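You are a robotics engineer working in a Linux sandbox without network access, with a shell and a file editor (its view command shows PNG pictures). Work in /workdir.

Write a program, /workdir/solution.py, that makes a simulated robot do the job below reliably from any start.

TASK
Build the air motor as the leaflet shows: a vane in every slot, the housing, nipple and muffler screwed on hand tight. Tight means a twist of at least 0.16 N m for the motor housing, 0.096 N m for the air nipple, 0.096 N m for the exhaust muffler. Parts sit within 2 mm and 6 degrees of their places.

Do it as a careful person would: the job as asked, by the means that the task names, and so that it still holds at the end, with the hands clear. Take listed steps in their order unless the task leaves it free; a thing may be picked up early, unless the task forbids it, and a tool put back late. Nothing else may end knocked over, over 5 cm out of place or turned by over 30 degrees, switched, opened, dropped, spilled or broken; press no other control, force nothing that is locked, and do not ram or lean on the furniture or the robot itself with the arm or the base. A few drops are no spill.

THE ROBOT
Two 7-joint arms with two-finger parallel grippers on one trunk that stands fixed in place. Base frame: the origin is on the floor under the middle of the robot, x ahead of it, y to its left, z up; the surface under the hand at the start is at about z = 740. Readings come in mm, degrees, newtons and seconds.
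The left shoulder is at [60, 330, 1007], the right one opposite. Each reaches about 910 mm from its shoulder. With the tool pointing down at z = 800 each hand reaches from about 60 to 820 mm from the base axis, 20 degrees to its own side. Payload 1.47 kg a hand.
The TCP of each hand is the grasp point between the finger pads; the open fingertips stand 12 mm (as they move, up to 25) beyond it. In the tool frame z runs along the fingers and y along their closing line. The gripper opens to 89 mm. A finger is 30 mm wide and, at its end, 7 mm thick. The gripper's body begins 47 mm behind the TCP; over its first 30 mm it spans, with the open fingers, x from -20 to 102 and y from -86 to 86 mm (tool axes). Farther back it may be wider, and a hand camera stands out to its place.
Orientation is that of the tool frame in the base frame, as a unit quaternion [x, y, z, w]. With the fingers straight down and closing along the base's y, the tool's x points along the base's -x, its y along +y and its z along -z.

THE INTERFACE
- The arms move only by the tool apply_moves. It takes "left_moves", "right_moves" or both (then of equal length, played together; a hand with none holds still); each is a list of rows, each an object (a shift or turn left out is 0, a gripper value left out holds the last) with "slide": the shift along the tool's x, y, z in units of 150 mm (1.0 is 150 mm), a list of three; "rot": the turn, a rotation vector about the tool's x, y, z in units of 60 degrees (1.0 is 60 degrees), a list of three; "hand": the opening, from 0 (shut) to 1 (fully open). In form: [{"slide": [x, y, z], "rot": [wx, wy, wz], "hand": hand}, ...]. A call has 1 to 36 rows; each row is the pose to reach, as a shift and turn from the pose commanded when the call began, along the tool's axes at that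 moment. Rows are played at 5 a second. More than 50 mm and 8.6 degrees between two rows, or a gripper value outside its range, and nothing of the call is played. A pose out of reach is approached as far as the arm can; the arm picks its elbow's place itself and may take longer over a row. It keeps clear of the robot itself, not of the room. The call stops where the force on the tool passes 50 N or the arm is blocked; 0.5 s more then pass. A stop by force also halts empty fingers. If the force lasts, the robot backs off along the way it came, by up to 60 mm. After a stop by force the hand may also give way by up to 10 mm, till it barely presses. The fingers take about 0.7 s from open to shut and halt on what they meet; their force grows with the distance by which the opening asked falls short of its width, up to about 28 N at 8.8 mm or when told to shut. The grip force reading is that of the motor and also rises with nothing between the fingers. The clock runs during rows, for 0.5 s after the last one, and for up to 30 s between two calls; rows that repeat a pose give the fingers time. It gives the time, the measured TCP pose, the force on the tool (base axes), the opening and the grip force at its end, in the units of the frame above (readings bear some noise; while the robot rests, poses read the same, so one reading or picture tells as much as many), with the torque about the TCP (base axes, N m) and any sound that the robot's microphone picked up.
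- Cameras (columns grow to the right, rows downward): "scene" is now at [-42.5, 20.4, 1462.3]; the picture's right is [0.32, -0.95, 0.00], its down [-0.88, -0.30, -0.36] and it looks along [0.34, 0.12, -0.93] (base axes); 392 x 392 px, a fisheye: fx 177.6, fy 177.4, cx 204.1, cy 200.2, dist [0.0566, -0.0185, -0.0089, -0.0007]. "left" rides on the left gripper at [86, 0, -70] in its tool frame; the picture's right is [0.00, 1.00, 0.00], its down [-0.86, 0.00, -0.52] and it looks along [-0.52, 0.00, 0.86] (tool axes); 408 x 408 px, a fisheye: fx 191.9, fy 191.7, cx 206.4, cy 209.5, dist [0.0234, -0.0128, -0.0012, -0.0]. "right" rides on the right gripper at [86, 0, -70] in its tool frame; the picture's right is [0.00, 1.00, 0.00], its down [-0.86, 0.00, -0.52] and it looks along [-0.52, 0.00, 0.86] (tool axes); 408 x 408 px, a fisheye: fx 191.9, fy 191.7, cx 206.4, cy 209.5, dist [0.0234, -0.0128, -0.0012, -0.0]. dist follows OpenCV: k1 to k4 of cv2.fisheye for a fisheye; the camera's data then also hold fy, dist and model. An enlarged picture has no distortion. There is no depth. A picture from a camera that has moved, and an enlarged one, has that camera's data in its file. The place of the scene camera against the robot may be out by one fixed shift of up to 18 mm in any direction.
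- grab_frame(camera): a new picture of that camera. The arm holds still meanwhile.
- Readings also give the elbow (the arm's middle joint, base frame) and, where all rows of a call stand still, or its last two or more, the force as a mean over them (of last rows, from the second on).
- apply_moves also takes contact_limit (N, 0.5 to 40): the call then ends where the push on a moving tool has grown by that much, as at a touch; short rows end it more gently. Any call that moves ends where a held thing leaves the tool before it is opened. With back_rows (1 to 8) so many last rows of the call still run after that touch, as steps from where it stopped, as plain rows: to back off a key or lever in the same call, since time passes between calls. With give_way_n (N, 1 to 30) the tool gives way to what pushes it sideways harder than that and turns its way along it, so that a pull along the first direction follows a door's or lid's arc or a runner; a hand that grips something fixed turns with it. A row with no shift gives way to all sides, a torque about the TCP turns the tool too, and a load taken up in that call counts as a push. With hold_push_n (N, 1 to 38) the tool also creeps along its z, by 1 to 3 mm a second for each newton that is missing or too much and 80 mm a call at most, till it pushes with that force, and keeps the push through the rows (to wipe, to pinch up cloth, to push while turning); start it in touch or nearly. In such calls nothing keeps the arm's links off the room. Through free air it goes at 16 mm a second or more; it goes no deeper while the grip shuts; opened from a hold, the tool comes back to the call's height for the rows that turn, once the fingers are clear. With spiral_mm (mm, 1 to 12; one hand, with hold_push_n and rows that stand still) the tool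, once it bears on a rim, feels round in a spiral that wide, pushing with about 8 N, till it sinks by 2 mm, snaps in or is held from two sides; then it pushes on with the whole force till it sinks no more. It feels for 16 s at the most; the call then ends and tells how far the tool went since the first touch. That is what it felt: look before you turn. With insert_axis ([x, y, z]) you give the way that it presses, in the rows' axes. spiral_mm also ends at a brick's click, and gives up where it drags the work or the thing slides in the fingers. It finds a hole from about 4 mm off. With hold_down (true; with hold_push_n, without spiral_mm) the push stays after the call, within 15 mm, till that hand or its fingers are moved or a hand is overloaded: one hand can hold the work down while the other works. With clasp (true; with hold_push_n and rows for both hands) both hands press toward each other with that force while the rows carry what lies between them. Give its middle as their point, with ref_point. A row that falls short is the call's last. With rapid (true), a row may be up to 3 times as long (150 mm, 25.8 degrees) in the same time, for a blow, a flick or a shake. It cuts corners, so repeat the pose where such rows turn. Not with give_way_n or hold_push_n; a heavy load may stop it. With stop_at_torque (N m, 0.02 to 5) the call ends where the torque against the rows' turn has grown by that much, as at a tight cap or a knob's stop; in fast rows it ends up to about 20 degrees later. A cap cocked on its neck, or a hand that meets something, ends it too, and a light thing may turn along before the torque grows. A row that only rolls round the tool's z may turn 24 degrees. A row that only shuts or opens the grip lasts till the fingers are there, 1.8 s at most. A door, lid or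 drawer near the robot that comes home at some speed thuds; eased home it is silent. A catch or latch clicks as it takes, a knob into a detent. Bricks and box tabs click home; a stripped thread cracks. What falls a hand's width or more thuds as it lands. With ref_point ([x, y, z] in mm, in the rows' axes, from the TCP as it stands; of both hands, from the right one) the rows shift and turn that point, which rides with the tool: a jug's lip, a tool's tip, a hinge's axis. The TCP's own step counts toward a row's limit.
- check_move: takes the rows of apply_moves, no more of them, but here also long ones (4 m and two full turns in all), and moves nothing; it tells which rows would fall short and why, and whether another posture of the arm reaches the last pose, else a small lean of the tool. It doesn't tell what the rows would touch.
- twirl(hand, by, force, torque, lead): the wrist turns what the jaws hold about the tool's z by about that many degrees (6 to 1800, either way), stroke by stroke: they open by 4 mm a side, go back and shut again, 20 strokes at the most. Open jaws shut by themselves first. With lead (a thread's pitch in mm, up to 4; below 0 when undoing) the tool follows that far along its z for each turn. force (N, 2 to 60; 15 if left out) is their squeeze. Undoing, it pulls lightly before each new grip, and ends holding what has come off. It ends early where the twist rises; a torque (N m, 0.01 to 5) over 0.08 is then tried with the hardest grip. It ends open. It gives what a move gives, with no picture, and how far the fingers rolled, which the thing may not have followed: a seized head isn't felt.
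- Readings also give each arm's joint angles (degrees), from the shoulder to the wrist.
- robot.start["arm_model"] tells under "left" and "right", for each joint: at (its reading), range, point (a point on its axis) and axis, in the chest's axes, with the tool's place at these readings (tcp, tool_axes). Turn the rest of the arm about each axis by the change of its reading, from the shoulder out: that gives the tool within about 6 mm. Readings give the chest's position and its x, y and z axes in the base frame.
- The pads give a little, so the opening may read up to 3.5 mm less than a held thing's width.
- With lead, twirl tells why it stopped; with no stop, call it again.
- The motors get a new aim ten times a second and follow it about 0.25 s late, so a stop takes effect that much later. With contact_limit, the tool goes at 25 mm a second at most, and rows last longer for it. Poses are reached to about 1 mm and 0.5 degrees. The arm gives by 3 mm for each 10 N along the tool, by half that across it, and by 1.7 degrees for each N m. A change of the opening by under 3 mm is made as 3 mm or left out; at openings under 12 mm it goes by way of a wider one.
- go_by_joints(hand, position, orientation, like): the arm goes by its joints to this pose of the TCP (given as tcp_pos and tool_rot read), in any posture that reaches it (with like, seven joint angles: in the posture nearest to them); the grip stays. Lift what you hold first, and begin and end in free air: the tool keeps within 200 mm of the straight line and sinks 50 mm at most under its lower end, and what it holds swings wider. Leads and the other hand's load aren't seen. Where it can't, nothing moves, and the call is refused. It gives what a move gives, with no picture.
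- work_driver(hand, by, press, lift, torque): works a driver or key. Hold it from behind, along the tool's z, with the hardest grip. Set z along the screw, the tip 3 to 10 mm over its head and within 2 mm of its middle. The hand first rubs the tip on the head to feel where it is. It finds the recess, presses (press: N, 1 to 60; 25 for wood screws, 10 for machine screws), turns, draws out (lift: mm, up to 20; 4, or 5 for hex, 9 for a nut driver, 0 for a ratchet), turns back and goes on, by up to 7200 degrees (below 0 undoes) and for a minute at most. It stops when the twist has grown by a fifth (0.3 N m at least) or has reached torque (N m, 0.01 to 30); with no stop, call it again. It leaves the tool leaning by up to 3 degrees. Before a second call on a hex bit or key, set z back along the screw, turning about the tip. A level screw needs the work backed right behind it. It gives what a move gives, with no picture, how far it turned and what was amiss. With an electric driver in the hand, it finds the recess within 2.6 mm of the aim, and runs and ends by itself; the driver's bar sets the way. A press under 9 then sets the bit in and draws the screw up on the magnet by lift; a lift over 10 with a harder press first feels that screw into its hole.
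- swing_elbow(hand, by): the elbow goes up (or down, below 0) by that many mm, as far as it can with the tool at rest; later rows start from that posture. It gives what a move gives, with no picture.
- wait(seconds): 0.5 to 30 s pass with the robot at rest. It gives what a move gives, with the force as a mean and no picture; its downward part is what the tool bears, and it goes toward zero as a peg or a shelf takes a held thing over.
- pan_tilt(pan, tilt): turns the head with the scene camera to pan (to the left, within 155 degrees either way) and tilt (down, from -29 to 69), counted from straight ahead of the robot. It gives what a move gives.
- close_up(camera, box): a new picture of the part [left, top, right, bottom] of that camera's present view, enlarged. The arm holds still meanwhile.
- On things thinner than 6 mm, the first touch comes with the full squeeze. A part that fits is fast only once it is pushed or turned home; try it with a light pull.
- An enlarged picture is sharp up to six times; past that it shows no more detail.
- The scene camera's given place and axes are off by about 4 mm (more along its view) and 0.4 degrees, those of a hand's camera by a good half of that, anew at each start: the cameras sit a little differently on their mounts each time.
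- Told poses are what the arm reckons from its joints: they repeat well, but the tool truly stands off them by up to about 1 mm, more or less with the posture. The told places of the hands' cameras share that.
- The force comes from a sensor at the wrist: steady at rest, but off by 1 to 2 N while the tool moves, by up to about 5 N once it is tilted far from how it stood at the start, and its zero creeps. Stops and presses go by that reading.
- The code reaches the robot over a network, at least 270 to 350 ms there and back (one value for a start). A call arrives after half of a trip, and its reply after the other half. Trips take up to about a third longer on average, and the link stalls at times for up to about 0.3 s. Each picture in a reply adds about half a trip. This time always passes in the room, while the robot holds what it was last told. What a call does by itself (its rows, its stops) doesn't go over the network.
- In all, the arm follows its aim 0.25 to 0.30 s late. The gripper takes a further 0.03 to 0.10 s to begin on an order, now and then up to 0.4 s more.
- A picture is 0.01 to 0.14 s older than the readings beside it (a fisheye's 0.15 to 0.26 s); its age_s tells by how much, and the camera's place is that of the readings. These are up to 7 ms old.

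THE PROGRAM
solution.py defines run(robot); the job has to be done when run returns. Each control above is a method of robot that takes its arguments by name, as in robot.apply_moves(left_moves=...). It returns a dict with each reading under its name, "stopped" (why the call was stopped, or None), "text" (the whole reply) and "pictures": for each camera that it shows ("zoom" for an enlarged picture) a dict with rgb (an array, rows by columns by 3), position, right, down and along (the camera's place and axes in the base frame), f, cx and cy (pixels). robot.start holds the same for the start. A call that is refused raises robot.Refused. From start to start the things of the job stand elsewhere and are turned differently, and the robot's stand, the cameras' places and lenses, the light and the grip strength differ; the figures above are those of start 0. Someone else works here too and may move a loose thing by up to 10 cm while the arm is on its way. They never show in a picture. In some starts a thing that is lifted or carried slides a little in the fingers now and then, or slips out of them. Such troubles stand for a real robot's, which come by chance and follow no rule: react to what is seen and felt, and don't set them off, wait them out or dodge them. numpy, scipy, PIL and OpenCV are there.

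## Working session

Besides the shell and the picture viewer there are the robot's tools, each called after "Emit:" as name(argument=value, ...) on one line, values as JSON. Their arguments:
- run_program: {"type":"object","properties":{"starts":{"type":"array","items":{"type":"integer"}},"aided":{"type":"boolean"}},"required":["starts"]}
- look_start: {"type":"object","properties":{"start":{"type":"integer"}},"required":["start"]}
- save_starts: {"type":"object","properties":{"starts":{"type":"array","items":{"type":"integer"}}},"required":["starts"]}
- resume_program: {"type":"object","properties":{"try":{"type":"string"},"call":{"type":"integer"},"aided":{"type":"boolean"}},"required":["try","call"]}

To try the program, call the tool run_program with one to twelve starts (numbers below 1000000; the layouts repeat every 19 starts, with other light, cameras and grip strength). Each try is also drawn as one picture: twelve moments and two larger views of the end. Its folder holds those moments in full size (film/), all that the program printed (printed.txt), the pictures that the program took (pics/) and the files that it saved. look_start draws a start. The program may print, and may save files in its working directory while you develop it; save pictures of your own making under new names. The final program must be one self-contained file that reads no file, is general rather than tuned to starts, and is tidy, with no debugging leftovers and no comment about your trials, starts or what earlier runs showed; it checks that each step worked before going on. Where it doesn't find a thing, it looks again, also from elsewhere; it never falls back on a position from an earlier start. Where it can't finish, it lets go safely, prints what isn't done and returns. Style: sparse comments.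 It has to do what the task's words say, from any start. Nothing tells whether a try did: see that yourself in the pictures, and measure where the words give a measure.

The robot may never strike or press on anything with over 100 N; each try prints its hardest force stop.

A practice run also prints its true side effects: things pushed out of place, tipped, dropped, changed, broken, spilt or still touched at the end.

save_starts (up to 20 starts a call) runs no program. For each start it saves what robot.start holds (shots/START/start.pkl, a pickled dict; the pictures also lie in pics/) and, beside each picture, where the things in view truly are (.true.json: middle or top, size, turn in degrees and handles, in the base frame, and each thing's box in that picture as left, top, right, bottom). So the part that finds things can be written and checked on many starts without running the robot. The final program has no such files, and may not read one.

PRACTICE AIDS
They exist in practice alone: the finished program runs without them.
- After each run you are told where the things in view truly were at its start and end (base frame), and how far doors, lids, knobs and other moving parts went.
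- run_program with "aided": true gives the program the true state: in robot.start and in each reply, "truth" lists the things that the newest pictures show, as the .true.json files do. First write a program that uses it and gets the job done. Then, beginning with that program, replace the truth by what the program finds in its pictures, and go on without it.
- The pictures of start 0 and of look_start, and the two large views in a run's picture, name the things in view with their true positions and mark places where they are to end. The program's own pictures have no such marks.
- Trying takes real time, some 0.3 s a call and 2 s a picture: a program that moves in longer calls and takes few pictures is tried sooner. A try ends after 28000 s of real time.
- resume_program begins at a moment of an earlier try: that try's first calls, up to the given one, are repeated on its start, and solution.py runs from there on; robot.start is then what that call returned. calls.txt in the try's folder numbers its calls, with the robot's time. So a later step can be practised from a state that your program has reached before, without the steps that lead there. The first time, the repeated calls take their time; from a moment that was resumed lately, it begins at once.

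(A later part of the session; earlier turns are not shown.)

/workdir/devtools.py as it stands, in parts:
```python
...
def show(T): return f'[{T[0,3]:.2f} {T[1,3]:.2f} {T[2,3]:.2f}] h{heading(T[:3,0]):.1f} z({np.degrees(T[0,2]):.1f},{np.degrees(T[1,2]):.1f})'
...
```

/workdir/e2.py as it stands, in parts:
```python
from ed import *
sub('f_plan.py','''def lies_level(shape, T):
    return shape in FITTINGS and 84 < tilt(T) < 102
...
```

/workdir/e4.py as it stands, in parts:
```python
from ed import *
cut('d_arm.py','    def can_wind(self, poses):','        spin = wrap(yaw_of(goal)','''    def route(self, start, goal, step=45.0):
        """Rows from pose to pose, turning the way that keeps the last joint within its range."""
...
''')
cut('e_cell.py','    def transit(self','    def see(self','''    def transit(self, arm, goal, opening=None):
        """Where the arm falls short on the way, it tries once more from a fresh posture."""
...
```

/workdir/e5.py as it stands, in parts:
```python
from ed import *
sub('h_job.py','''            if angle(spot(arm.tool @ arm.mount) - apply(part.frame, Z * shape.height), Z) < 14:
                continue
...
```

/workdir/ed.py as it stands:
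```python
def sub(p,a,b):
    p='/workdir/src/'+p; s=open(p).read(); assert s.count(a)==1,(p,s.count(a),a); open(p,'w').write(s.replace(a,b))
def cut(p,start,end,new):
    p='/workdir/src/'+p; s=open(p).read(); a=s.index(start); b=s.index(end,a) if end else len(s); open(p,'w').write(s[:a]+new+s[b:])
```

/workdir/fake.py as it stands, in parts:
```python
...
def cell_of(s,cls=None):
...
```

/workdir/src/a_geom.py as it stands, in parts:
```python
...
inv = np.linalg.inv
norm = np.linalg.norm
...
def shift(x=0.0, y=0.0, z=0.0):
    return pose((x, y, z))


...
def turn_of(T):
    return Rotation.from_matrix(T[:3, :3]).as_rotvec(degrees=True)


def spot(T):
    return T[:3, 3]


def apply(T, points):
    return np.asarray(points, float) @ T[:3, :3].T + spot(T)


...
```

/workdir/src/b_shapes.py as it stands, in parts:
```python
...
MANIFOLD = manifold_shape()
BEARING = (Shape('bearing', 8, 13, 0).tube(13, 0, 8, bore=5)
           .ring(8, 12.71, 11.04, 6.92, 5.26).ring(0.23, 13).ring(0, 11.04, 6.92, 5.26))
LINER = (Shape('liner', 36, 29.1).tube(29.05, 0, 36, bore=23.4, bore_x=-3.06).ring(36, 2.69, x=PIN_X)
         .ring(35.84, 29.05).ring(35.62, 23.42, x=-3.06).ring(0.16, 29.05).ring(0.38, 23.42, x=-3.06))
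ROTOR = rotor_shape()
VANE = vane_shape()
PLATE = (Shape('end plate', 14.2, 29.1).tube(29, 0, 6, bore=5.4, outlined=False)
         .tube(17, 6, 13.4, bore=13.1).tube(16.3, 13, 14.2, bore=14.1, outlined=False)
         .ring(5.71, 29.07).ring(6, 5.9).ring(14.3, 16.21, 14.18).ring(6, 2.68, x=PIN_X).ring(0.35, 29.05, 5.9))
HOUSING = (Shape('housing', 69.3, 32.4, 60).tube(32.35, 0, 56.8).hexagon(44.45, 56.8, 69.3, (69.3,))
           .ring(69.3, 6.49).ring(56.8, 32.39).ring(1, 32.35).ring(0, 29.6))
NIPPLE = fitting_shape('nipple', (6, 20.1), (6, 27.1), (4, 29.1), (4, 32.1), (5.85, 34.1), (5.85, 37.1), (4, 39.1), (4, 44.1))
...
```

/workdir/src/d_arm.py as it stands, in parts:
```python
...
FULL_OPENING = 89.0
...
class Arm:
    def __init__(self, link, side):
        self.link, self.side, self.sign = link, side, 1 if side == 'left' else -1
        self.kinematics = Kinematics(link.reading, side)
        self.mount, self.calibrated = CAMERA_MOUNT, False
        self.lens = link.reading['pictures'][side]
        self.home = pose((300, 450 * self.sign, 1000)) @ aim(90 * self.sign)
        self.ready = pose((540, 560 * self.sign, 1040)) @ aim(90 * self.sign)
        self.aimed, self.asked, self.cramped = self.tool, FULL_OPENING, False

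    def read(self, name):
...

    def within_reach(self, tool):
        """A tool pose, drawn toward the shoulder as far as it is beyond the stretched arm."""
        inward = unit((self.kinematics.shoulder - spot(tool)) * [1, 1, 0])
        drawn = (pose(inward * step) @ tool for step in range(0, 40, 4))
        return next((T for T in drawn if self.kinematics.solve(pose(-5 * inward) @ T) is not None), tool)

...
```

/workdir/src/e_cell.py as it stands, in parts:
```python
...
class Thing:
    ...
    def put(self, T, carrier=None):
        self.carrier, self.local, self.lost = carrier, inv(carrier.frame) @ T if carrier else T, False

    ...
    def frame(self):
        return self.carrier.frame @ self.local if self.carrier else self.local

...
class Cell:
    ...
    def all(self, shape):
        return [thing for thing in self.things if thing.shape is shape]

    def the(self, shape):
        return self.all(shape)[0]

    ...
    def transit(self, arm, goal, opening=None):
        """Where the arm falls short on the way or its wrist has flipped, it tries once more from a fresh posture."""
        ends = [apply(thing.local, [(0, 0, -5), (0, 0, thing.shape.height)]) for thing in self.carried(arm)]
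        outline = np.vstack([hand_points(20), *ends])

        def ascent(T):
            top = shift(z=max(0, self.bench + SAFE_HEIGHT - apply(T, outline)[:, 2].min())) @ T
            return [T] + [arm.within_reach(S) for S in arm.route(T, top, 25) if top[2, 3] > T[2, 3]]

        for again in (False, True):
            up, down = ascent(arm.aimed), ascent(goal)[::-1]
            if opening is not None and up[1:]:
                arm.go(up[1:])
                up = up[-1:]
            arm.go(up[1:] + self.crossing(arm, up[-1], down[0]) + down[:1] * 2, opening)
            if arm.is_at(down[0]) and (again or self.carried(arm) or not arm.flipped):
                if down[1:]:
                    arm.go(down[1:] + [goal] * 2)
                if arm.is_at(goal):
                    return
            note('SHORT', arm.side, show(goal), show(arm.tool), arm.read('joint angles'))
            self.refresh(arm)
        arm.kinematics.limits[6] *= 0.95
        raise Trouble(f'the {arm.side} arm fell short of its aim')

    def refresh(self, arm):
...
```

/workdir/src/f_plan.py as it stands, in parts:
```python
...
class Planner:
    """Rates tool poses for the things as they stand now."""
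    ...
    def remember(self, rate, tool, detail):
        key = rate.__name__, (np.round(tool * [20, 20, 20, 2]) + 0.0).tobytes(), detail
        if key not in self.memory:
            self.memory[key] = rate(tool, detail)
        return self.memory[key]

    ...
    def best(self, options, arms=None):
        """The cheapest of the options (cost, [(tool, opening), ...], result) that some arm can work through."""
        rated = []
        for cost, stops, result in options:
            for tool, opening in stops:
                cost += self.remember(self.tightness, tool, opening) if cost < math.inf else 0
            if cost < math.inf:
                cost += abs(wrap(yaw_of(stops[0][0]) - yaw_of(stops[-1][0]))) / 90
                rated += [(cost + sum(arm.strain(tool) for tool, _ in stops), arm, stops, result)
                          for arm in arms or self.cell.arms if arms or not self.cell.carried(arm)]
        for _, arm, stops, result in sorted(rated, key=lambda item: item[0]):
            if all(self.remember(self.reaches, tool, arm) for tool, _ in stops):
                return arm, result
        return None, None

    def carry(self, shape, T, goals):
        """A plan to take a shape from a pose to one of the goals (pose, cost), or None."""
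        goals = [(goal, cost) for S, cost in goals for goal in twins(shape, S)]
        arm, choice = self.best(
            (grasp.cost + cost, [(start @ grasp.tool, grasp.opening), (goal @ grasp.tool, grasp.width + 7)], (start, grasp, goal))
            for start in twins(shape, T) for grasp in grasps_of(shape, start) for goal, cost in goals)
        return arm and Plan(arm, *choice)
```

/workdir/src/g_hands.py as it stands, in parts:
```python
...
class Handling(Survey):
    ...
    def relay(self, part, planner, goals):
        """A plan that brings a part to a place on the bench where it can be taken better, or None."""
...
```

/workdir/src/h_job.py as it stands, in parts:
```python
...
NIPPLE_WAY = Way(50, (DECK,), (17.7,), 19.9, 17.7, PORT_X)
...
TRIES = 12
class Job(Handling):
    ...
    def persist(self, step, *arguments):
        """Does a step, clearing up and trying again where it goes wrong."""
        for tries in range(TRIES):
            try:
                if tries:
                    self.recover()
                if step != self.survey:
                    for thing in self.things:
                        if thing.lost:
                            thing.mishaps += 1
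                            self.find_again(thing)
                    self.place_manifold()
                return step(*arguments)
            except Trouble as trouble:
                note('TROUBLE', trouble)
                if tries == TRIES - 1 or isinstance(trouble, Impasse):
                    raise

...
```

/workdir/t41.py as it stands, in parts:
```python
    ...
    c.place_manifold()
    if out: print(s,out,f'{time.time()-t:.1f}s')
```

View /workdir/pics/v.png

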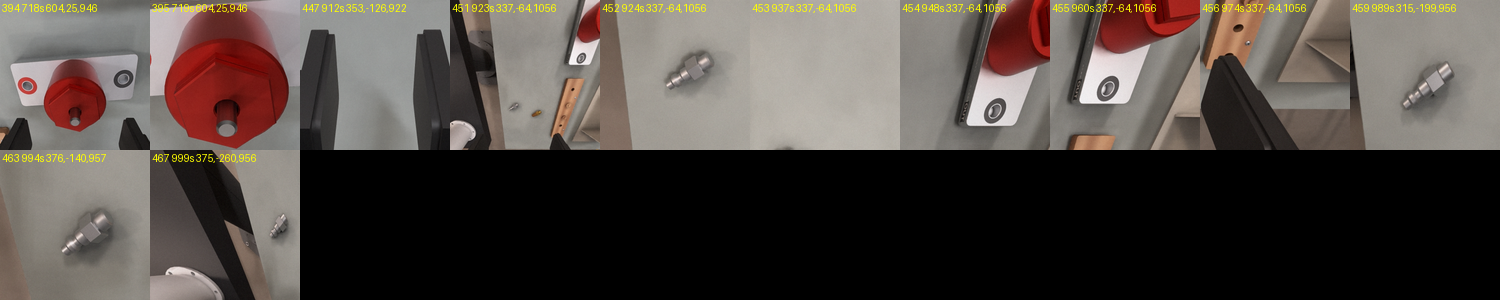

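View /workdir/runs/057_start122/film.png

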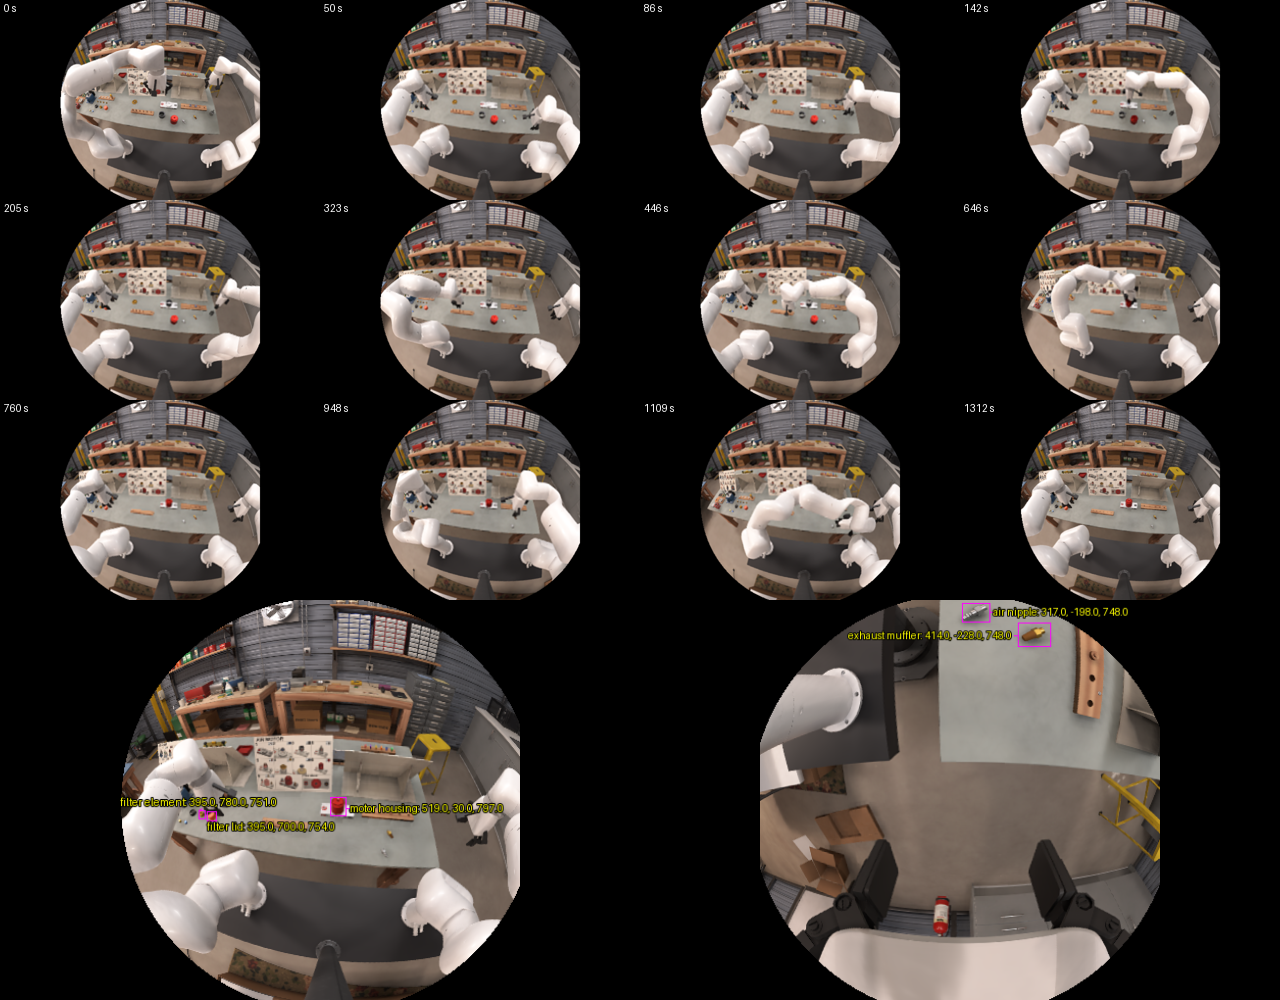

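```bash
cd /workdir && python3 - <<'E'
from ed import *
sub('d_arm.py',"""        self.aimed, self.asked, self.cramped = self.tool, FULL_OPENING, False
""","""        self.aimed, self.asked, self.cramped, self.unreached = self.tool, FULL_OPENING, False, []
""")
sub('d_arm.py',"""    def within_reach(self, tool):
""","""    def shuns(self, tool):
        \"\"\"Whether a tool pose is much like one that the arm has lately failed to reach.\"\"\"
        return any(norm((spot(T) - spot(tool))[:2]) < 70 and norm(turn_of(inv(T) @ tool)) < 45 for T in self.unreached)

    def within_reach(self, tool):
""")
sub('e_cell.py',"""        arm.kinematics.limits[6] *= 0.95
""","""        arm.kinematics.limits[6] *= 0.95
        arm.unreached.append(goal)
""")
sub('f_plan.py',"""            if all(self.remember(self.reaches, tool, arm) for tool, _ in stops):
""","""            if all(not arm.shuns(tool) and self.remember(self.reaches, tool, arm) for tool, _ in stops):
""")
sub('h_job.py',"""        for tries in range(TRIES):
            try:
""","""        for tries in range(TRIES):
            for arm in self.arms if tries % 7 == 0 else ():
                arm.unreached.clear()
            try:
""")
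E
python3 lint.py | grep -v "undefined \(note\|show\|DEV\)"; cat > t46.py <<'E'
from fake import *
import time
for move in ((0,0),(-41,-75)):
    c=cell_of(8,Job); m=c.the(MANIFOLD)
    c.things=[t for t in c.things if t.shape not in(LINER,ROTOR,VANE,PLATE,BEARING)]
    c.the(HOUSING).put(m.frame@shift(z=22.6),m); n=c.the(NIPPLE); n.put(shift(*move)@n.frame)
    base,places=c.places(n,NIPPLE_WAY); goals=[(base.frame@p,x) for p,x in places]
    for k in range(4):
        t=time.time(); pl=Planner(c,n); plan=pl.carry(NIPPLE,n.frame,goals); kind='direct'
        if not plan: plan=c.relay(n,pl,goals); kind='relay'
        if not plan: print('none'); break
        T=plan.start@plan.grasp.tool; print(move,kind,plan.arm.side,show(T),'wrist',apply(T,Z*-260).round(),f'{time.time()-t:.1f}s')
        plan.arm.unreached.append(shift(z=40)@T)
E
python3 t46.py
```

```text
unused globals ['Job']
unused methods ['build']
unknown attrs []
long lines [] lines 1981
(0, 0) direct left [344.42 -133.61 768.43] h38.0 z(36.1,28.2) wrist [ 181. -261.  925.] 0.7s
(0, 0) direct left [343.80 -134.10 770.12] h-142.0 z(27.2,21.2) wrist [ 220. -230.  978.] 0.8s
(0, 0) relay left [363.56 -118.66 766.41] h38.0 z(-0.0,0.0) wrist [ 364. -119. 1026.] 1.4s
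(0, 0) relay right [363.56 -118.66 766.41] h38.0 z(-0.0,0.0) wrist [ 364. -119. 1026.] 1.5s
(-41, -75) direct left [303.42 -208.61 768.43] h38.0 z(36.1,28.2) wrist [ 140. -336.  925.] 0.7s
(-41, -75) direct left [302.80 -209.10 770.12] h-142.0 z(27.2,21.2) wrist [ 179. -305.  978.] 0.7s
(-41, -75) relay left [322.56 -193.66 766.41] h38.0 z(-0.0,0.0) wrist [ 323. -194. 1026.] 1.4s
(-41, -75) relay right [322.56 -193.66 766.41] h38.0 z(-0.0,0.0) wrist [ 323. -194. 1026.] 1.9s
```

```bash
cd /workdir && ls && cmp solution.py old/final_056.py && echo same && wc -l solution.py && diff -r src old/src_l | head -100
```

```text
__pycache__
cal.py
dev.py
devrun.py
devtools.py
drops.py
e1.py
e2.py
e3.py
e4.py
e5.py
ed.py
fake.py
final.py
full.py
kin.py
layouts.py
lib0.py
lint.py
mont.py
old
par.sh
pics
pp.py
runs
seats.py
shots
solution.py
src
start0
t1.py
t10.py
t11.py
t12.py
t13.py
t14.py
t15.py
t16.py
t17.py
t18.py
t19.py
t2.py
t20.py
t21.py
t22.py
t23.py
t24.py
t25.py
t26.py
t27.py
t28.py
t29.py
t3.py
t30.py
t31.py
t32.py
t33.py
t34.py
t35.py
t36.py
t37.py
t38.py
t39.py
t4.py
t40.py
t41.py
t42.py
t43.py
t44.py
t45.py
t46.py
t5.py
t6.py
t7.py
t8.py
t9.py
tr.sh
same
1952 solution.py
diff -r src/d_arm.py old/src_l/d_arm.py
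65c65
<         self.aimed, self.asked, self.cramped, self.unreached = self.tool, FULL_OPENING, False, []
---
>         self.aimed, self.asked, self.cramped = self.tool, FULL_OPENING, False
99,102d98
< 
<     def shuns(self, tool):
<         """Whether a tool pose is much like one that the arm has lately failed to reach."""
<         return any(norm((spot(T) - spot(tool))[:2]) < 70 and norm(turn_of(inv(T) @ tool)) < 45 for T in self.unreached)
diff -r src/e_cell.py old/src_l/e_cell.py
103d102
<         arm.unreached.append(goal)
diff -r src/f_plan.py old/src_l/f_plan.py
144c144
<             if all(not arm.shuns(tool) and self.remember(self.reaches, tool, arm) for tool, _ in stops):
---
>             if all(self.remember(self.reaches, tool, arm) for tool, _ in stops):
diff -r src/h_job.py old/src_l/h_job.py
246,247d245
<             for arm in self.arms if tries % 7 == 0 else ():
<                 arm.unreached.clear()
```

```bash
cd /workdir && sed -n 80,125p src/e_cell.py && sed -n 125,160p src/f_plan.py && sed -n 232,275p src/h_job.py && cat final.py
```

```text
    def transit(self, arm, goal, opening=None):
        """Where the arm falls short on the way or its wrist has flipped, it tries once more from a fresh posture."""
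        ends = [apply(thing.local, [(0, 0, -5), (0, 0, thing.shape.height)]) for thing in self.carried(arm)]
        outline = np.vstack([hand_points(20), *ends])

        def ascent(T):
            top = shift(z=max(0, self.bench + SAFE_HEIGHT - apply(T, outline)[:, 2].min())) @ T
            return [T] + [arm.within_reach(S) for S in arm.route(T, top, 25) if top[2, 3] > T[2, 3]]

        for again in (False, True):
            up, down = ascent(arm.aimed), ascent(goal)[::-1]
            if opening is not None and up[1:]:
                arm.go(up[1:])
                up = up[-1:]
            arm.go(up[1:] + self.crossing(arm, up[-1], down[0]) + down[:1] * 2, opening)
            if arm.is_at(down[0]) and (again or self.carried(arm) or not arm.flipped):
                if down[1:]:
                    arm.go(down[1:] + [goal] * 2)
                if arm.is_at(goal):
                    return
            note('SHORT', arm.side, show(goal), show(arm.tool), arm.read('joint angles'))
            self.refresh(arm)
        arm.kinematics.limits[6] *= 0.95
        arm.unreached.append(goal)
        raise Trouble(f'the {arm.side} arm fell short of its aim')

    def refresh(self, arm):
        """Takes a fresh posture. That leads off the bench, so a held part is first given up to be put down."""
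        for part in self.carried(arm):
            if not arm.cramped:
                arm.cramped = part.lost = True
                raise Trouble(f'the {arm.side} arm is cramped')
        arm.withdraw()
        arm.take_posture(arm.kinematics.solve(arm.ready))
        arm.cramped = False

    def crossing(self, arm, start, end):
        """Rows between two raised poses, drawn back as the leaflets and the reach need; a held part stays over the bench."""
        front = self.centre[0] - 200 if self.carried(arm) else -math.inf
        for back in (0, 40, 90, 150, 220):
            a, b = (shift(-np.clip(T[0, 3] - front, 0, back)) @ T for T in (start, end))
            rows = arm.route(a, b)
            if self.clear_of_stands(rows) and all(arm.kinematics.slack(T) > 0 for T in rows[::3]):
                break
        return arm.route(start, a) + rows + arm.route(b, end) if back else rows

        gaps, floor = self.cell.clearance([shift(z=z) @ tool for z in (0, 7, 25, 55, 85)], opening, self.others)
        return 40 / gaps[1:].min() if min(gaps.min(), floor[0]) > 0.7 else math.inf

    def reaches(self, tool, arm):
        """A plan leaves some reach to spare, which a hand may use up once it holds the part."""
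        spare = 1 if self.cell.carried(arm) else 4
        return all(arm.kinematics.slack(shift(z=z) @ tool, spare) > 2 + spare for z in (0, 55))

    def best(self, options, arms=None):
        """The cheapest of the options (cost, [(tool, opening), ...], result) that some arm can work through."""
        rated = []
        for cost, stops, result in options:
            for tool, opening in stops:
                cost += self.remember(self.tightness, tool, opening) if cost < math.inf else 0
            if cost < math.inf:
                cost += abs(wrap(yaw_of(stops[0][0]) - yaw_of(stops[-1][0]))) / 90
                rated += [(cost + sum(arm.strain(tool) for tool, _ in stops), arm, stops, result)
                          for arm in arms or self.cell.arms if arms or not self.cell.carried(arm)]
        for _, arm, stops, result in sorted(rated, key=lambda item: item[0]):
            if all(not arm.shuns(tool) and self.remember(self.reaches, tool, arm) for tool, _ in stops):
                return arm, result
        return None, None

    def carry(self, shape, T, goals):
        """A plan to take a shape from a pose to one of the goals (pose, cost), or None."""
        goals = [(goal, cost) for S, cost in goals for goal in twins(shape, S)]
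        arm, choice = self.best(
            (grasp.cost + cost, [(start @ grasp.tool, grasp.opening), (goal @ grasp.tool, grasp.width + 7)], (start, grasp, goal))
            for start in twins(shape, T) for grasp in grasps_of(shape, start) for goal, cost in goals)
        return arm and Plan(arm, *choice)
                arm.grip(arm.asked)
                if arm.empty or part.shape is MANIFOLD:
                    part.put(part.frame)
                    part.lost = True
                elif part.lost:
                    self.put_away(arm, part)
            if not self.carried(arm) and arm.opening < 80:
                arm.grip(max(arm.opening + 8, 13))
            if arm.cramped:
                self.refresh(arm)

    def persist(self, step, *arguments):
        """Does a step, clearing up and trying again where it goes wrong."""
        for tries in range(TRIES):
            for arm in self.arms if tries % 7 == 0 else ():
                arm.unreached.clear()
            try:
                if tries:
                    self.recover()
                if step != self.survey:
                    for thing in self.things:
                        if thing.lost:
                            thing.mishaps += 1
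                            self.find_again(thing)
                    self.place_manifold()
                return step(*arguments)
            except Trouble as trouble:
                note('TROUBLE', trouble)
                if tries == TRIES - 1 or isinstance(trouble, Impasse):
                    raise

    def steps(self):
        yield 'finding the parts', self.survey
        bearings = self.all(BEARING)
        yield 'first bearing', self.mount, bearings[0], LOWER_BEARING
        yield 'liner', self.mount, self.the(LINER), LINER_WAY
        yield 'rotor', self.mount_rotor
        for k in range(6):
            yield f'vane {k + 1}', self.mount_vane
        yield 'end plate', self.mount, self.the(PLATE), PLATE_WAY
        yield 'second bearing', self.mount, bearings[1], UPPER_BEARING
        for shape, way in ((HOUSING, HOUSING_WAY), (NIPPLE, NIPPLE_WAY), (MUFFLER, MUFFLER_WAY)):
            yield f'putting on the {shape.name}', self.mount, self.the(shape), way
            yield f'screwing down the {shape.name}', self.screw, self.the(shape)
"""writes the self-contained program"""
import ast,glob,sys,re
src=''.join(open(f).read() for f in sorted(glob.glob('/workdir/src/*.py')))
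lines=src.split('\n'); drop=set()
for n in ast.walk(ast.parse(src)):
    if isinstance(n,ast.Expr) and isinstance(n.value,ast.Call) and getattr(n.value.func,'id','')=='note': drop|=set(range(n.lineno-1,n.end_lineno))
out='\n'.join(l for k,l in enumerate(lines) if k not in drop and not l.endswith('# dev')).rstrip('\n')
out=out.replace('for k, (name, *step) in enumerate(self.steps()):','for name, *step in self.steps():')
out+='\n\n\ndef run(robot):\n    Job(robot).build()\n'
ast.parse(out); assert not re.search(r'\b(note|show|DEV)\b[(.\[]',out)
open(sys.argv[1] if len(sys.argv)>1 else '/workdir/solution.py','w').write(out); print(out.count('\n'),'lines')
```

```bash
cd /workdir && grep -n "Impasse\|TRIES" src/*.py && sed -n 1,232p src/h_job.py
```

```text
src/a_geom.py:21:class Impasse(Trouble):
src/e_cell.py:357:        raise self.unseen(shape, kind=Trouble if thing.vain_searches < 3 else Impasse)
src/h_job.py:21:TRIES = 12
src/h_job.py:245:        for tries in range(TRIES):
src/h_job.py:260:                if tries == TRIES - 1 or isinstance(trouble, Impasse):


# ---------------------------------------------------------------- the job

LOWER_BEARING = Way(82, (34,), (31,), 33.2, 26)
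LINER_WAY = Way(82, (PIN_TOP,), (34,), 38, 34)
ROTOR_WAY = Way(82, (62.4, 34), (ROTOR_SEAT,), 29.5, ROTOR_SEAT, swerve=-1.5)
VANE_WAY = Way(70, (43.2,), (17.1, 22.1, 25.6, 30.6), 36, 7.6, 14.2, 0.5)
PLATE_WAY = Way(125, (106, PIN_TOP), (70,), 72.5, 70)
UPPER_BEARING = Way(125, (106, 84.2), (81.2,), 84.5, 76)
HOUSING_WAY = Way(125, (76, 45, 34), (27.3,), 29.8, 27.3)
NIPPLE_WAY = Way(50, (DECK,), (17.7,), 19.9, 17.7, PORT_X)
MUFFLER_WAY = Way(50, (DECK,), (17.7,), 19.9, 17.7, -PORT_X)

# The part's place and final height, the fingertips' height, the width gripped, the longest stroke and the twist to reach.
Thread = namedtuple('Thread', 'x seat level width opening strokes twist')
THREADS = {HOUSING: Thread(0, 22.6, 64, 64.7, 75, (92, 70, 50, 30), 0.26),
           NIPPLE: Thread(PORT_X, 13.8, 26, 17, 25, (54, 48), 0.16),
           MUFFLER: Thread(-PORT_X, 13.8, 26, 17, 25, (54, 48), 0.16)}
SPARE_TURN = 10
TRIES = 12


class Job(Handling):
    def __init__(self, robot):
        super().__init__(robot)
        self.mounted = []

    def places(self, part, way):
        """The base that takes a part, and the poses (with their costs) in which it may be let go there."""
        if part.shape is VANE:
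            rotor = self.the(ROTOR)
            free = [S for S in spins(360, 60) if all(angle(S[:3, 0], spot(vane.local) * [1, 1, 0]) > 30
                                                     for vane in self.carried(rotor))]
            return rotor, [(S @ shift(way.x, 0, z) @ F, (z - way.drops[0]) / 2)
                           for S, z, F in product(free, way.drops, spins(360, 180))]
        keyed = part.shape.period == 360
        return self.the(MANIFOLD), [(shift(way.x, 0, way.drops[0]) @ S, 0) for S in spins(0 if keyed else 360, 15)]

    def nearest_arm(self, part):
        return min(self.arms, key=lambda arm: norm(spot(arm.tool) - part.middle))

    def height_of(self, part):
        """How far above its seat a mounted part is seen, close by and at a slant; infinite where no side shows it."""
        shape, seat = part.shape, part.local
        play = 1.5 if shape is VANE else 0.3
        turns = spins(60, 7.5) if shape.period == 60 else [np.eye(4)]
        guesses = [shift(z=z) @ S for z in ((0, 2, 7, 13, 20) if shape is VANE else (0, 2, 4.5, 7)) for S in turns]
        for arm in chain([self.nearest_arm(part)], self.walk_round(shape, part.frame)):
            sight = apply(part.frame, Z * shape.height) - spot(arm.tool @ arm.mount)
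            if angle(sight, -Z) < 14 or norm(sight) > 260 or angle(sight, (arm.tool @ arm.mount)[:3, 2]) > 55:
                continue
            self.see_base(arm, part.carrier)
            view = self.see(arm, part, 1, (play, play, 2, 1.5, 1.5, 5), guesses)
            seen = view and (shape is not VANE or view.share('umber', apply(part.frame, grid(range(-3, 4), [0], [35.6]))) > 0.5)
            height, spin = part.local[2, 3], heading(part.local[:3, 0])
            part.local = pose(spot(seat)) @ turn(Z * spin) if shape.period == 60 else seat
            note('SEAT', shape.name, height if seen else None, seat[2, 3])
            if seen:
                return height - seat[2, 3]
        return math.inf

    def press(self, part):
        """Pushes a part down with the fingertips, rubbing it about where it sticks; True where it is felt to be down."""
        gap, planner, near = PRESSING[part.shape], Planner(self, part), self.nearest_arm(part)
        tools = [pinch(Z * (part.shape.height + 5), gap, spin, 0, along)
                 for spin, along in product(range(0, 360, 15), (-9, 9) if part.shape is VANE else (0,))]
        options = [(abs(wrap(yaw_of(part.frame @ T) - yaw_of(near.tool))) / 30, [(shift(z=2) @ part.frame @ T, gap)], T)
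                   for T in tools]
        arm, tool = planner.best(options, [near])
        if not arm:
            arm, tool = planner.best(options)
        if not arm:
            return True
        self.travel(arm, shift(z=45) @ part.frame @ tool, gap)
        self.see_base(arm, part.carrier)
        tool = part.frame @ tool
        arm.move(shift(z=35) @ tool, rest=1)
        arm.play([shift(z=z) @ tool for z in (30, 25, 20, 16, 12, 9, *np.arange(7, -5, -1.0))], contact_limit=4)
        note('down', arm, tool)
        for radius, force in ((1.2, 5), (1.8, 10), (1.8, 20)) if part.shape is not VANE else ():
            if 2 < spot(arm.tool)[2] - spot(tool)[2] < 12:
                arm.rub(radius, force)
                note('down', arm, tool)
        down = spot(arm.tool)[2] - spot(tool)[2] < 2.5
        arm.lift(45, 8, rest=2)
        return down

    def seat(self, part):
        """Makes sure that a part is on its seat. A cocked bearing looks much like a seated one, so it is always pressed."""
        limit = 4 if part.shape is VANE else 2.7
        height = limit if part.shape is BEARING else self.height_of(part)
        if limit - 1.2 < height < math.inf and part.shape in PRESSING:
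            height = self.height_of(part) if self.press(part) else math.inf
        if height > limit:
            part.lost = height == math.inf or part.shape is not VANE
            raise Trouble(f'the {part.shape.name} is not on its seat')

    def mount(self, part, way):
        base, places = self.places(part, way)
        if part.carrier is not base:
            goals = [(base.frame @ place, cost) for place, cost in places]
            if part.carrier not in self.arms:
                self.fetch(part, goals)
            k = self.in_hand(part, goals)
            if k is None:
                self.put_away(part.carrier, part)
                raise Trouble(f'the hand cannot bring the {part.shape.name} to its place')
            arm, place = part.carrier, places[k][0]
            try:
                self.insert(arm, part, way, base, place)
            except Trouble:
                if part.carrier is arm and arm.empty and norm(spot(inv(base.frame @ place) @ part.frame)[:2]) < 3:
                    part.put(base.frame @ shift(z=way.seat - place[2, 3]) @ place, base)
                raise
        self.seat(part)
        self.mounted.append(part)

    def mount_rotor(self):
        """The liner is free to swing about its pin till the rotor is in, so it is checked again after a mishap."""
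        liner, rotor = self.the(LINER), self.the(ROTOR)
        if rotor.mishaps and rotor.carrier is None:
            self.mount(liner, LINER_WAY)
        self.mount(rotor, ROTOR_WAY)

    def mount_vane(self):
        """Goes on with the vane at hand, else takes one that has fallen or the next in the rack."""
        waiting = [vane for vane in self.all(VANE) if vane not in self.mounted]
        vane = min(waiting, key=lambda vane: (vane.carrier not in (*self.arms, self.the(ROTOR)), vane.mishaps // 3,
                                              vane.carrier is not None, -vane.middle[1]))
        self.mount(vane, VANE_WAY)

    def stroke_plan(self, planner, manifold, thread):
        """The hand, first tool pose on the manifold and length of the strokes that screw a part down."""
        def tool(spin):
            return pinch((thread.x, 0, thread.level + 5), thread.width, spin)

        for stroke in thread.strokes:
            steps = np.linspace(0, stroke + SPARE_TURN, 2 + stroke // 15)
            arm, spin = planner.best((0, [(manifold @ tool(spin - step), thread.opening) for step in steps], spin)
                                     for spin in range(0, 360, 6))
            if arm:
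                return arm, tool(spin), stroke
        return None

    def screw(self, part):
        manifold, thread = self.the(MANIFOLD), THREADS[part.shape]
        plan = self.stroke_plan(Planner(self, part), manifold.frame, thread)
        if not plan:
            raise Trouble(f'no hand can turn the {part.shape.name}')
        arm, first, stroke = plan
        note('strokes', arm.side, yaw_of(manifold.frame @ first), stroke)
        self.travel(arm, manifold.frame @ shift(z=50) @ first, thread.opening)
        self.see_manifold(arm)
        first = manifold.frame @ first
        self.descend(arm, first, 40)
        for _ in range(1600 // stroke):
            zero = arm.read('ft_torque')[2]
            if not thread.width - 4 < arm.grip(thread.width - 4.6) < thread.width + 4:
                raise Trouble(f'the fingers missed the {part.shape.name}')
            rolls = [*np.linspace(6, stroke, 2 + stroke // 22), stroke]
            free = arm.nudge([turn(Z * a) for a in rolls], stop_at_torque=0.08)
            note('stroke', arm.opening, arm.read('ft_torque')[2] - zero, arm.read('ft_force'), free)
            tight = not free and self.tighten(arm, yaw_of(first) - stroke - SPARE_TURN, zero + thread.twist)
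            arm.grip(thread.opening)
            if tight:
                break
            if free:
                arm.nudge([turn(Z * -a) for a in rolls])
            arm.settle(first)
        else:
            raise Trouble(f'the {part.shape.name} does not get tight')
        arm.lift(50, 8, rest=2)
        part.local = shift(z=thread.seat - part.local[2, 3]) @ part.local
        if self.height_of(part) > 2:
            raise Trouble(f'the {part.shape.name} is not screwed home')

    def tighten(self, arm, last_yaw, twist):
        """Turns on in small steps with the hardest grip; True once the twist is there."""
        arm.grip(0)
        while wrap(yaw_of(arm.tool) - last_yaw) > 1.5:
            arm.nudge([turn(Z * 2.5)] * 3)
            note('tighten', arm.opening, arm.read('ft_torque')[2], twist)
            if arm.read('ft_torque')[2] > twist:
                return True
        return False

    def is_workable(self, T):
        """Whether the manifold, at a pose, is clear of the leaflets and has both its ports within reach."""
        reaches = Planner(self).reaches
        return room(apply(T, [Z * 75]), self.leaflets(), 99)[0] > 72 and all(
            any(all(reaches(T @ pinch((x, 0, 31), 17, spin + a), arm) for a in (-32, 0, 32)) for arm in self.arms)
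            for x, spin in ((PORT_X, 180), (-PORT_X, 0)))

    def place_manifold(self):
        """Slides the manifold a little where the hands cannot work on it, first clearing the way if need be."""
        manifold = self.the(MANIFOLD)
        start = manifold.frame
        if self.is_workable(start):
            return
        outline = apply(start, grid(np.linspace(-82, 82, 21), np.linspace(-33, 33, 9), [5]))
        beside = [thing for thing in self.things if not thing.rests_on(manifold)]
        loose = [thing for thing in beside if thing.shape in HOLDS and not thing.carrier]
        fixed = [thing for thing in beside if thing not in loose]

        def gap(step, things):
            return room(np.array([outline + step / 2, outline + step]), [(thing.shape, thing.frame) for thing in things]).min()

        steps = sorted(disc(130, 7), key=lambda step: (norm(spot(start) + step - self.centre) > 45, gap(step, loose) < 4,
                                                       norm(step * [1, 4, 0])))
        step = next((step for step in steps if gap(step, fixed) > 4 and self.is_workable(pose(step + X * 5) @ start)), None)
        if step is None:
            return
        grasps = [Grasp(pinch((x, 0, 13), 66, spin, pitch), 66, 80, cost + abs(x) / 30)
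                  for x, spin, (pitch, cost) in product((-60, -30, 60), (0, 180), LEANS.items())]
        arm, grasp = Planner(self).best((grasp.cost, [(start @ grasp.tool, 80)], grasp) for grasp in grasps)
        if arm and gap(step, loose) >= 4:
            self.seize(manifold, arm, grasp)
            arm.move(pose((spot(start) + step - spot(manifold.frame)) * [1, 1, 0]) @ arm.aimed, step=4, rest=1, contact_limit=15)
            self.release(arm, manifold, manifold.frame)
            self.see_manifold(arm)
        elif gap(step, loose) < 25:
            part = min(loose, key=lambda part: gap(step, [part]))
            self.fetch(part, [(T, k / 6) for k, T in enumerate(self.free_places(part, 180))])
            self.put_away(part.carrier, part)
            raise Trouble(f'the {part.shape.name} was in the way of the manifold')

    def recover(self):
        """Finds out what each hand still holds, and puts down what has shifted in it beyond telling."""
        for arm in self.arms:
            for part in self.carried(arm):
                arm.grip(arm.asked)
```

```bash
cd /workdir && sed -n 160,260p src/f_plan.py && sed -n 275,320p src/h_job.py
```

```text
            yield f'screwing down the {shape.name}', self.screw, self.the(shape)

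    def clear_hands(self):
        with suppress(Trouble):
            self.recover()
        for arm in self.arms:
            with suppress(Trouble):
                for part in self.carried(arm):
                    self.put_away(arm, part)
            with suppress(Trouble):
                self.transit(arm, arm.home)

    def build(self):
        for k, (name, *step) in enumerate(self.steps()):
            if k < DEV.get('done', 0): continue  # dev
            note('STEP', k, name, *[a.read('joint angles').round()[[0, 1, 2, 6]] for a in self.arms])
            try:
                self.persist(*step)
            except Trouble as trouble:
                print(f'Not done: {name} and all after it ({trouble}).')
                break
        else:
            print('The air motor is built.')
        self.clear_hands()
```

```bash
cd /workdir && python3 lint.py; python3 final.py && cp solution.py old/final_058.py && cp -r src old/src_m && diff solution.py old/final_056.py
```

```text
undefined note in transit
undefined show in transit
undefined note in see
undefined note in see_held
undefined note in inspect
undefined note in pick_out
undefined note in candidates
undefined note in find_again
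undefined note in seize
undefined note in feel_top
undefined note in descend
undefined note in pick
undefined show in pick
undefined note in lower
undefined note in align
undefined note in drag
undefined note in height_of
undefined note in press
undefined note in screw
undefined note in tighten
undefined note in persist
undefined DEV in build
undefined note in build
unused globals ['Job']
unused methods ['build']
unknown attrs []
long lines [] lines 1981
1959 lines
717c717
<         self.aimed, self.asked, self.cramped, self.unreached = self.tool, FULL_OPENING, False, []
---
>         self.aimed, self.asked, self.cramped = self.tool, FULL_OPENING, False
752,755d751
<     def shuns(self, tool):
<         """Whether a tool pose is much like one that the arm has lately failed to reach."""
<         return any(norm((spot(T) - spot(tool))[:2]) < 70 and norm(turn_of(inv(T) @ tool)) < 45 for T in self.unreached)
< 
1002d997
<         arm.unreached.append(goal)
1392c1387
<             if all(not arm.shuns(tool) and self.remember(self.reaches, tool, arm) for tool, _ in stops):
---
>             if all(self.remember(self.reaches, tool, arm) for tool, _ in stops):
1906,1907d1900
<             for arm in self.arms if tries % 7 == 0 else ():
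<                 arm.unreached.clear()
```

Emit:
run_program(starts=[122,141])

```text
start 122: the program ran to its end; ended at 1205 s after 648 calls; force stops 0; side effects: none; picture: runs/058_start122/film.png
truly, at the start (base frame, mm): motor bearing middle [530.0, -183.0, 768.0], turned -90.0 degrees; motor bearing middle [530.0, -239.0, 768.0], turned -90.0 degrees; cylinder liner middle [400.0, 82.0, 758.0], turned 161.0 degrees; slotted rotor middle [463.0, -401.0, 780.0], turned -23.0 degrees; rotor vane middle [410.0, 365.0, 762.0], turned 0.0 degrees; rotor vane middle [410.0, 329.0, 762.0], turned 0.0 degrees; end plate middle [524.0, 392.0, 747.0], turned -101.0 degrees; motor housing middle [357.0, -31.0, 774.0], turned -127.0 degrees; air nipple middle [358.0, -123.0, 748.0], turned -52.0 degrees; exhaust muffler middle [414.0, -228.0, 748.0], turned -55.0 degrees; fuse leaflet middle [726.0, -190.0, 873.0], turned 90.0 degrees; motor manifold middle [520.0, 30.0, 777.0], turned -90.0 degrees
truly, at the end (base frame, mm): motor bearing middle [523.0, 32.0, 770.0], turned 92.0 degrees; motor bearing middle [522.0, 32.0, 820.0], turned 168.0 degrees; cylinder liner middle [523.0, 32.0, 792.0], turned -89.0 degrees; slotted rotor middle [523.0, 32.0, 806.0], turned 1.0 degrees; rotor vane middle [510.0, 24.0, 792.0], turned -149.0 degrees; rotor vane middle [522.0, 46.0, 792.0], turned 91.0 degrees; end plate middle [523.0, 32.0, 817.0], turned -89.0 degrees; motor housing middle [523.0, 32.0, 797.0], turned 82.0 degrees; air nipple middle [521.0, 98.0, 775.0], turned 32.0 degrees; exhaust muffler middle [525.0, -34.0, 774.0], turned 128.0 degrees; filter lid middle [395.0, 700.0, 754.0], turned -90.0 degrees; oil dipstick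 middle [535.0, 682.0, 785.0], turned -90.0 degrees; acorn nut middle [465.0, 735.0, 750.0], turned -90.0 degrees; filter element middle [395.0, 780.0, 751.0], turned -90.0 degrees; acorn nut middle [465.0, 785.0, 750.0], turned -90.0 degrees
The air motor is built.

start 141: the program ran to its end; ended at 1611 s after 819 calls; force stops 0; side effects: none; picture: runs/058_start141/film.png
truly, at the start (base frame, mm): motor bearing middle [530.0, -183.0, 768.0], turned -90.0 degrees; motor bearing middle [530.0, -239.0, 768.0], turned -90.0 degrees; cylinder liner middle [400.0, 82.0, 758.0], turned 161.0 degrees; slotted rotor middle [463.0, -401.0, 780.0], turned -23.0 degrees; rotor vane middle [410.0, 365.0, 762.0], turned 0.0 degrees; rotor vane middle [410.0, 329.0, 762.0], turned 0.0 degrees; rotor vane middle [410.0, 293.0, 762.0], turned 0.0 degrees; rotor vane middle [410.0, 257.0, 762.0], turned 0.0 degrees; rotor vane middle [410.0, 221.0, 762.0], turned 0.0 degrees; rotor vane middle [410.0, 185.0, 762.0], turned 0.0 degrees; end plate middle [524.0, 392.0, 747.0], turned -101.0 degrees; motor housing middle [357.0, -31.0, 774.0], turned -127.0 degrees; air nipple middle [358.0, -123.0, 748.0], turned -52.0 degrees; exhaust muffler middle [414.0, -228.0, 748.0], turned -55.0 degrees; motor manifold middle [520.0, 30.0, 777.0], turned -90.0 degrees; fuse leaflet middle [726.0, -190.0, 873.0], turned 90.0 degrees
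truly, at the end (base frame, mm): motor bearing middle [520.0, 30.0, 770.0], turned -89.0 degrees; motor bearing middle [520.0, 30.0, 820.0], turned -73.0 degrees; cylinder liner middle [519.0, 30.0, 792.0], turned -91.0 degrees; slotted rotor middle [520.0, 30.0, 806.0], turned -46.0 degrees; rotor vane middle [509.0, 20.0, 792.0], turned -135.0 degrees; rotor vane middle [530.0, 40.0, 792.0], turned 44.0 degrees; end plate middle [520.0, 30.0, 817.0], turned -90.0 degrees; motor housing middle [520.0, 30.0, 797.0], turned 50.0 degrees; air nipple middle [520.0, 96.0, 775.0], turned 22.0 degrees; exhaust muffler middle [520.0, -36.0, 774.0], turned -135.0 degrees; filter lid middle [395.0, 700.0, 754.0], turned -90.0 degrees; oil dipstick middle [535.0, 682.0, 785.0], turned -90.0 degrees; acorn nut middle [465.0, 735.0, 750.0], turned -90.0 degrees; filter element middle [395.0, 780.0, 751.0], turned -90.0 degrees
The air motor is built.
```

```bash
cd /workdir && ls -la --time-style=full-iso runs/058_start122 runs/058_start141 | head -40; uptime; nproc
```

```text
runs/058_start122:
total 1200
drwxr-xr-x   4 agent agent    4096 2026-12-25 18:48:09.687094875 +0000 .
drwxr-xr-x 184 agent agent    4096 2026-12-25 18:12:35.583004862 +0000 ..
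-rw-r--r--   1 agent agent   15101 1970-01-01 00:00:00.000000000 +0000 calls.txt
drwxr-xr-x   2 agent agent    4096 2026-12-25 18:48:09.527094868 +0000 film
-rw-r--r--   1 agent agent 1079223 1970-01-01 00:00:00.000000000 +0000 film.png
drwxr-xr-x   2 agent agent   12288 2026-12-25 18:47:03.695092091 +0000 pics
-rw-r--r--   1 agent agent      24 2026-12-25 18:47:04.379092120 +0000 printed.txt
-rw-r--r--   1 agent agent   98713 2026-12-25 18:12:35.595768412 +0000 solution.py

runs/058_start141:
total 1180
drwxr-xr-x   4 agent agent    4096 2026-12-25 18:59:06.595122582 +0000 .
drwxr-xr-x 184 agent agent    4096 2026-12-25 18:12:35.583004862 +0000 ..
-rw-r--r--   1 agent agent   19227 1970-01-01 00:00:00.000000000 +0000 calls.txt
drwxr-xr-x   2 agent agent    4096 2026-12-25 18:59:06.547122580 +0000 film
-rw-r--r--   1 agent agent 1042698 1970-01-01 00:00:00.000000000 +0000 film.png
drwxr-xr-x   2 agent agent   20480 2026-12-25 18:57:28.511955804 +0000 pics
-rw-r--r--   1 agent agent      24 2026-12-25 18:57:28.751118455 +0000 printed.txt
-rw-r--r--   1 agent agent   98713 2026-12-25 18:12:34.043308472 +0000 solution.py
 18:59:26 up 22:32,  0 users,  load average: 0.00, 0.03, 0.09
2
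```

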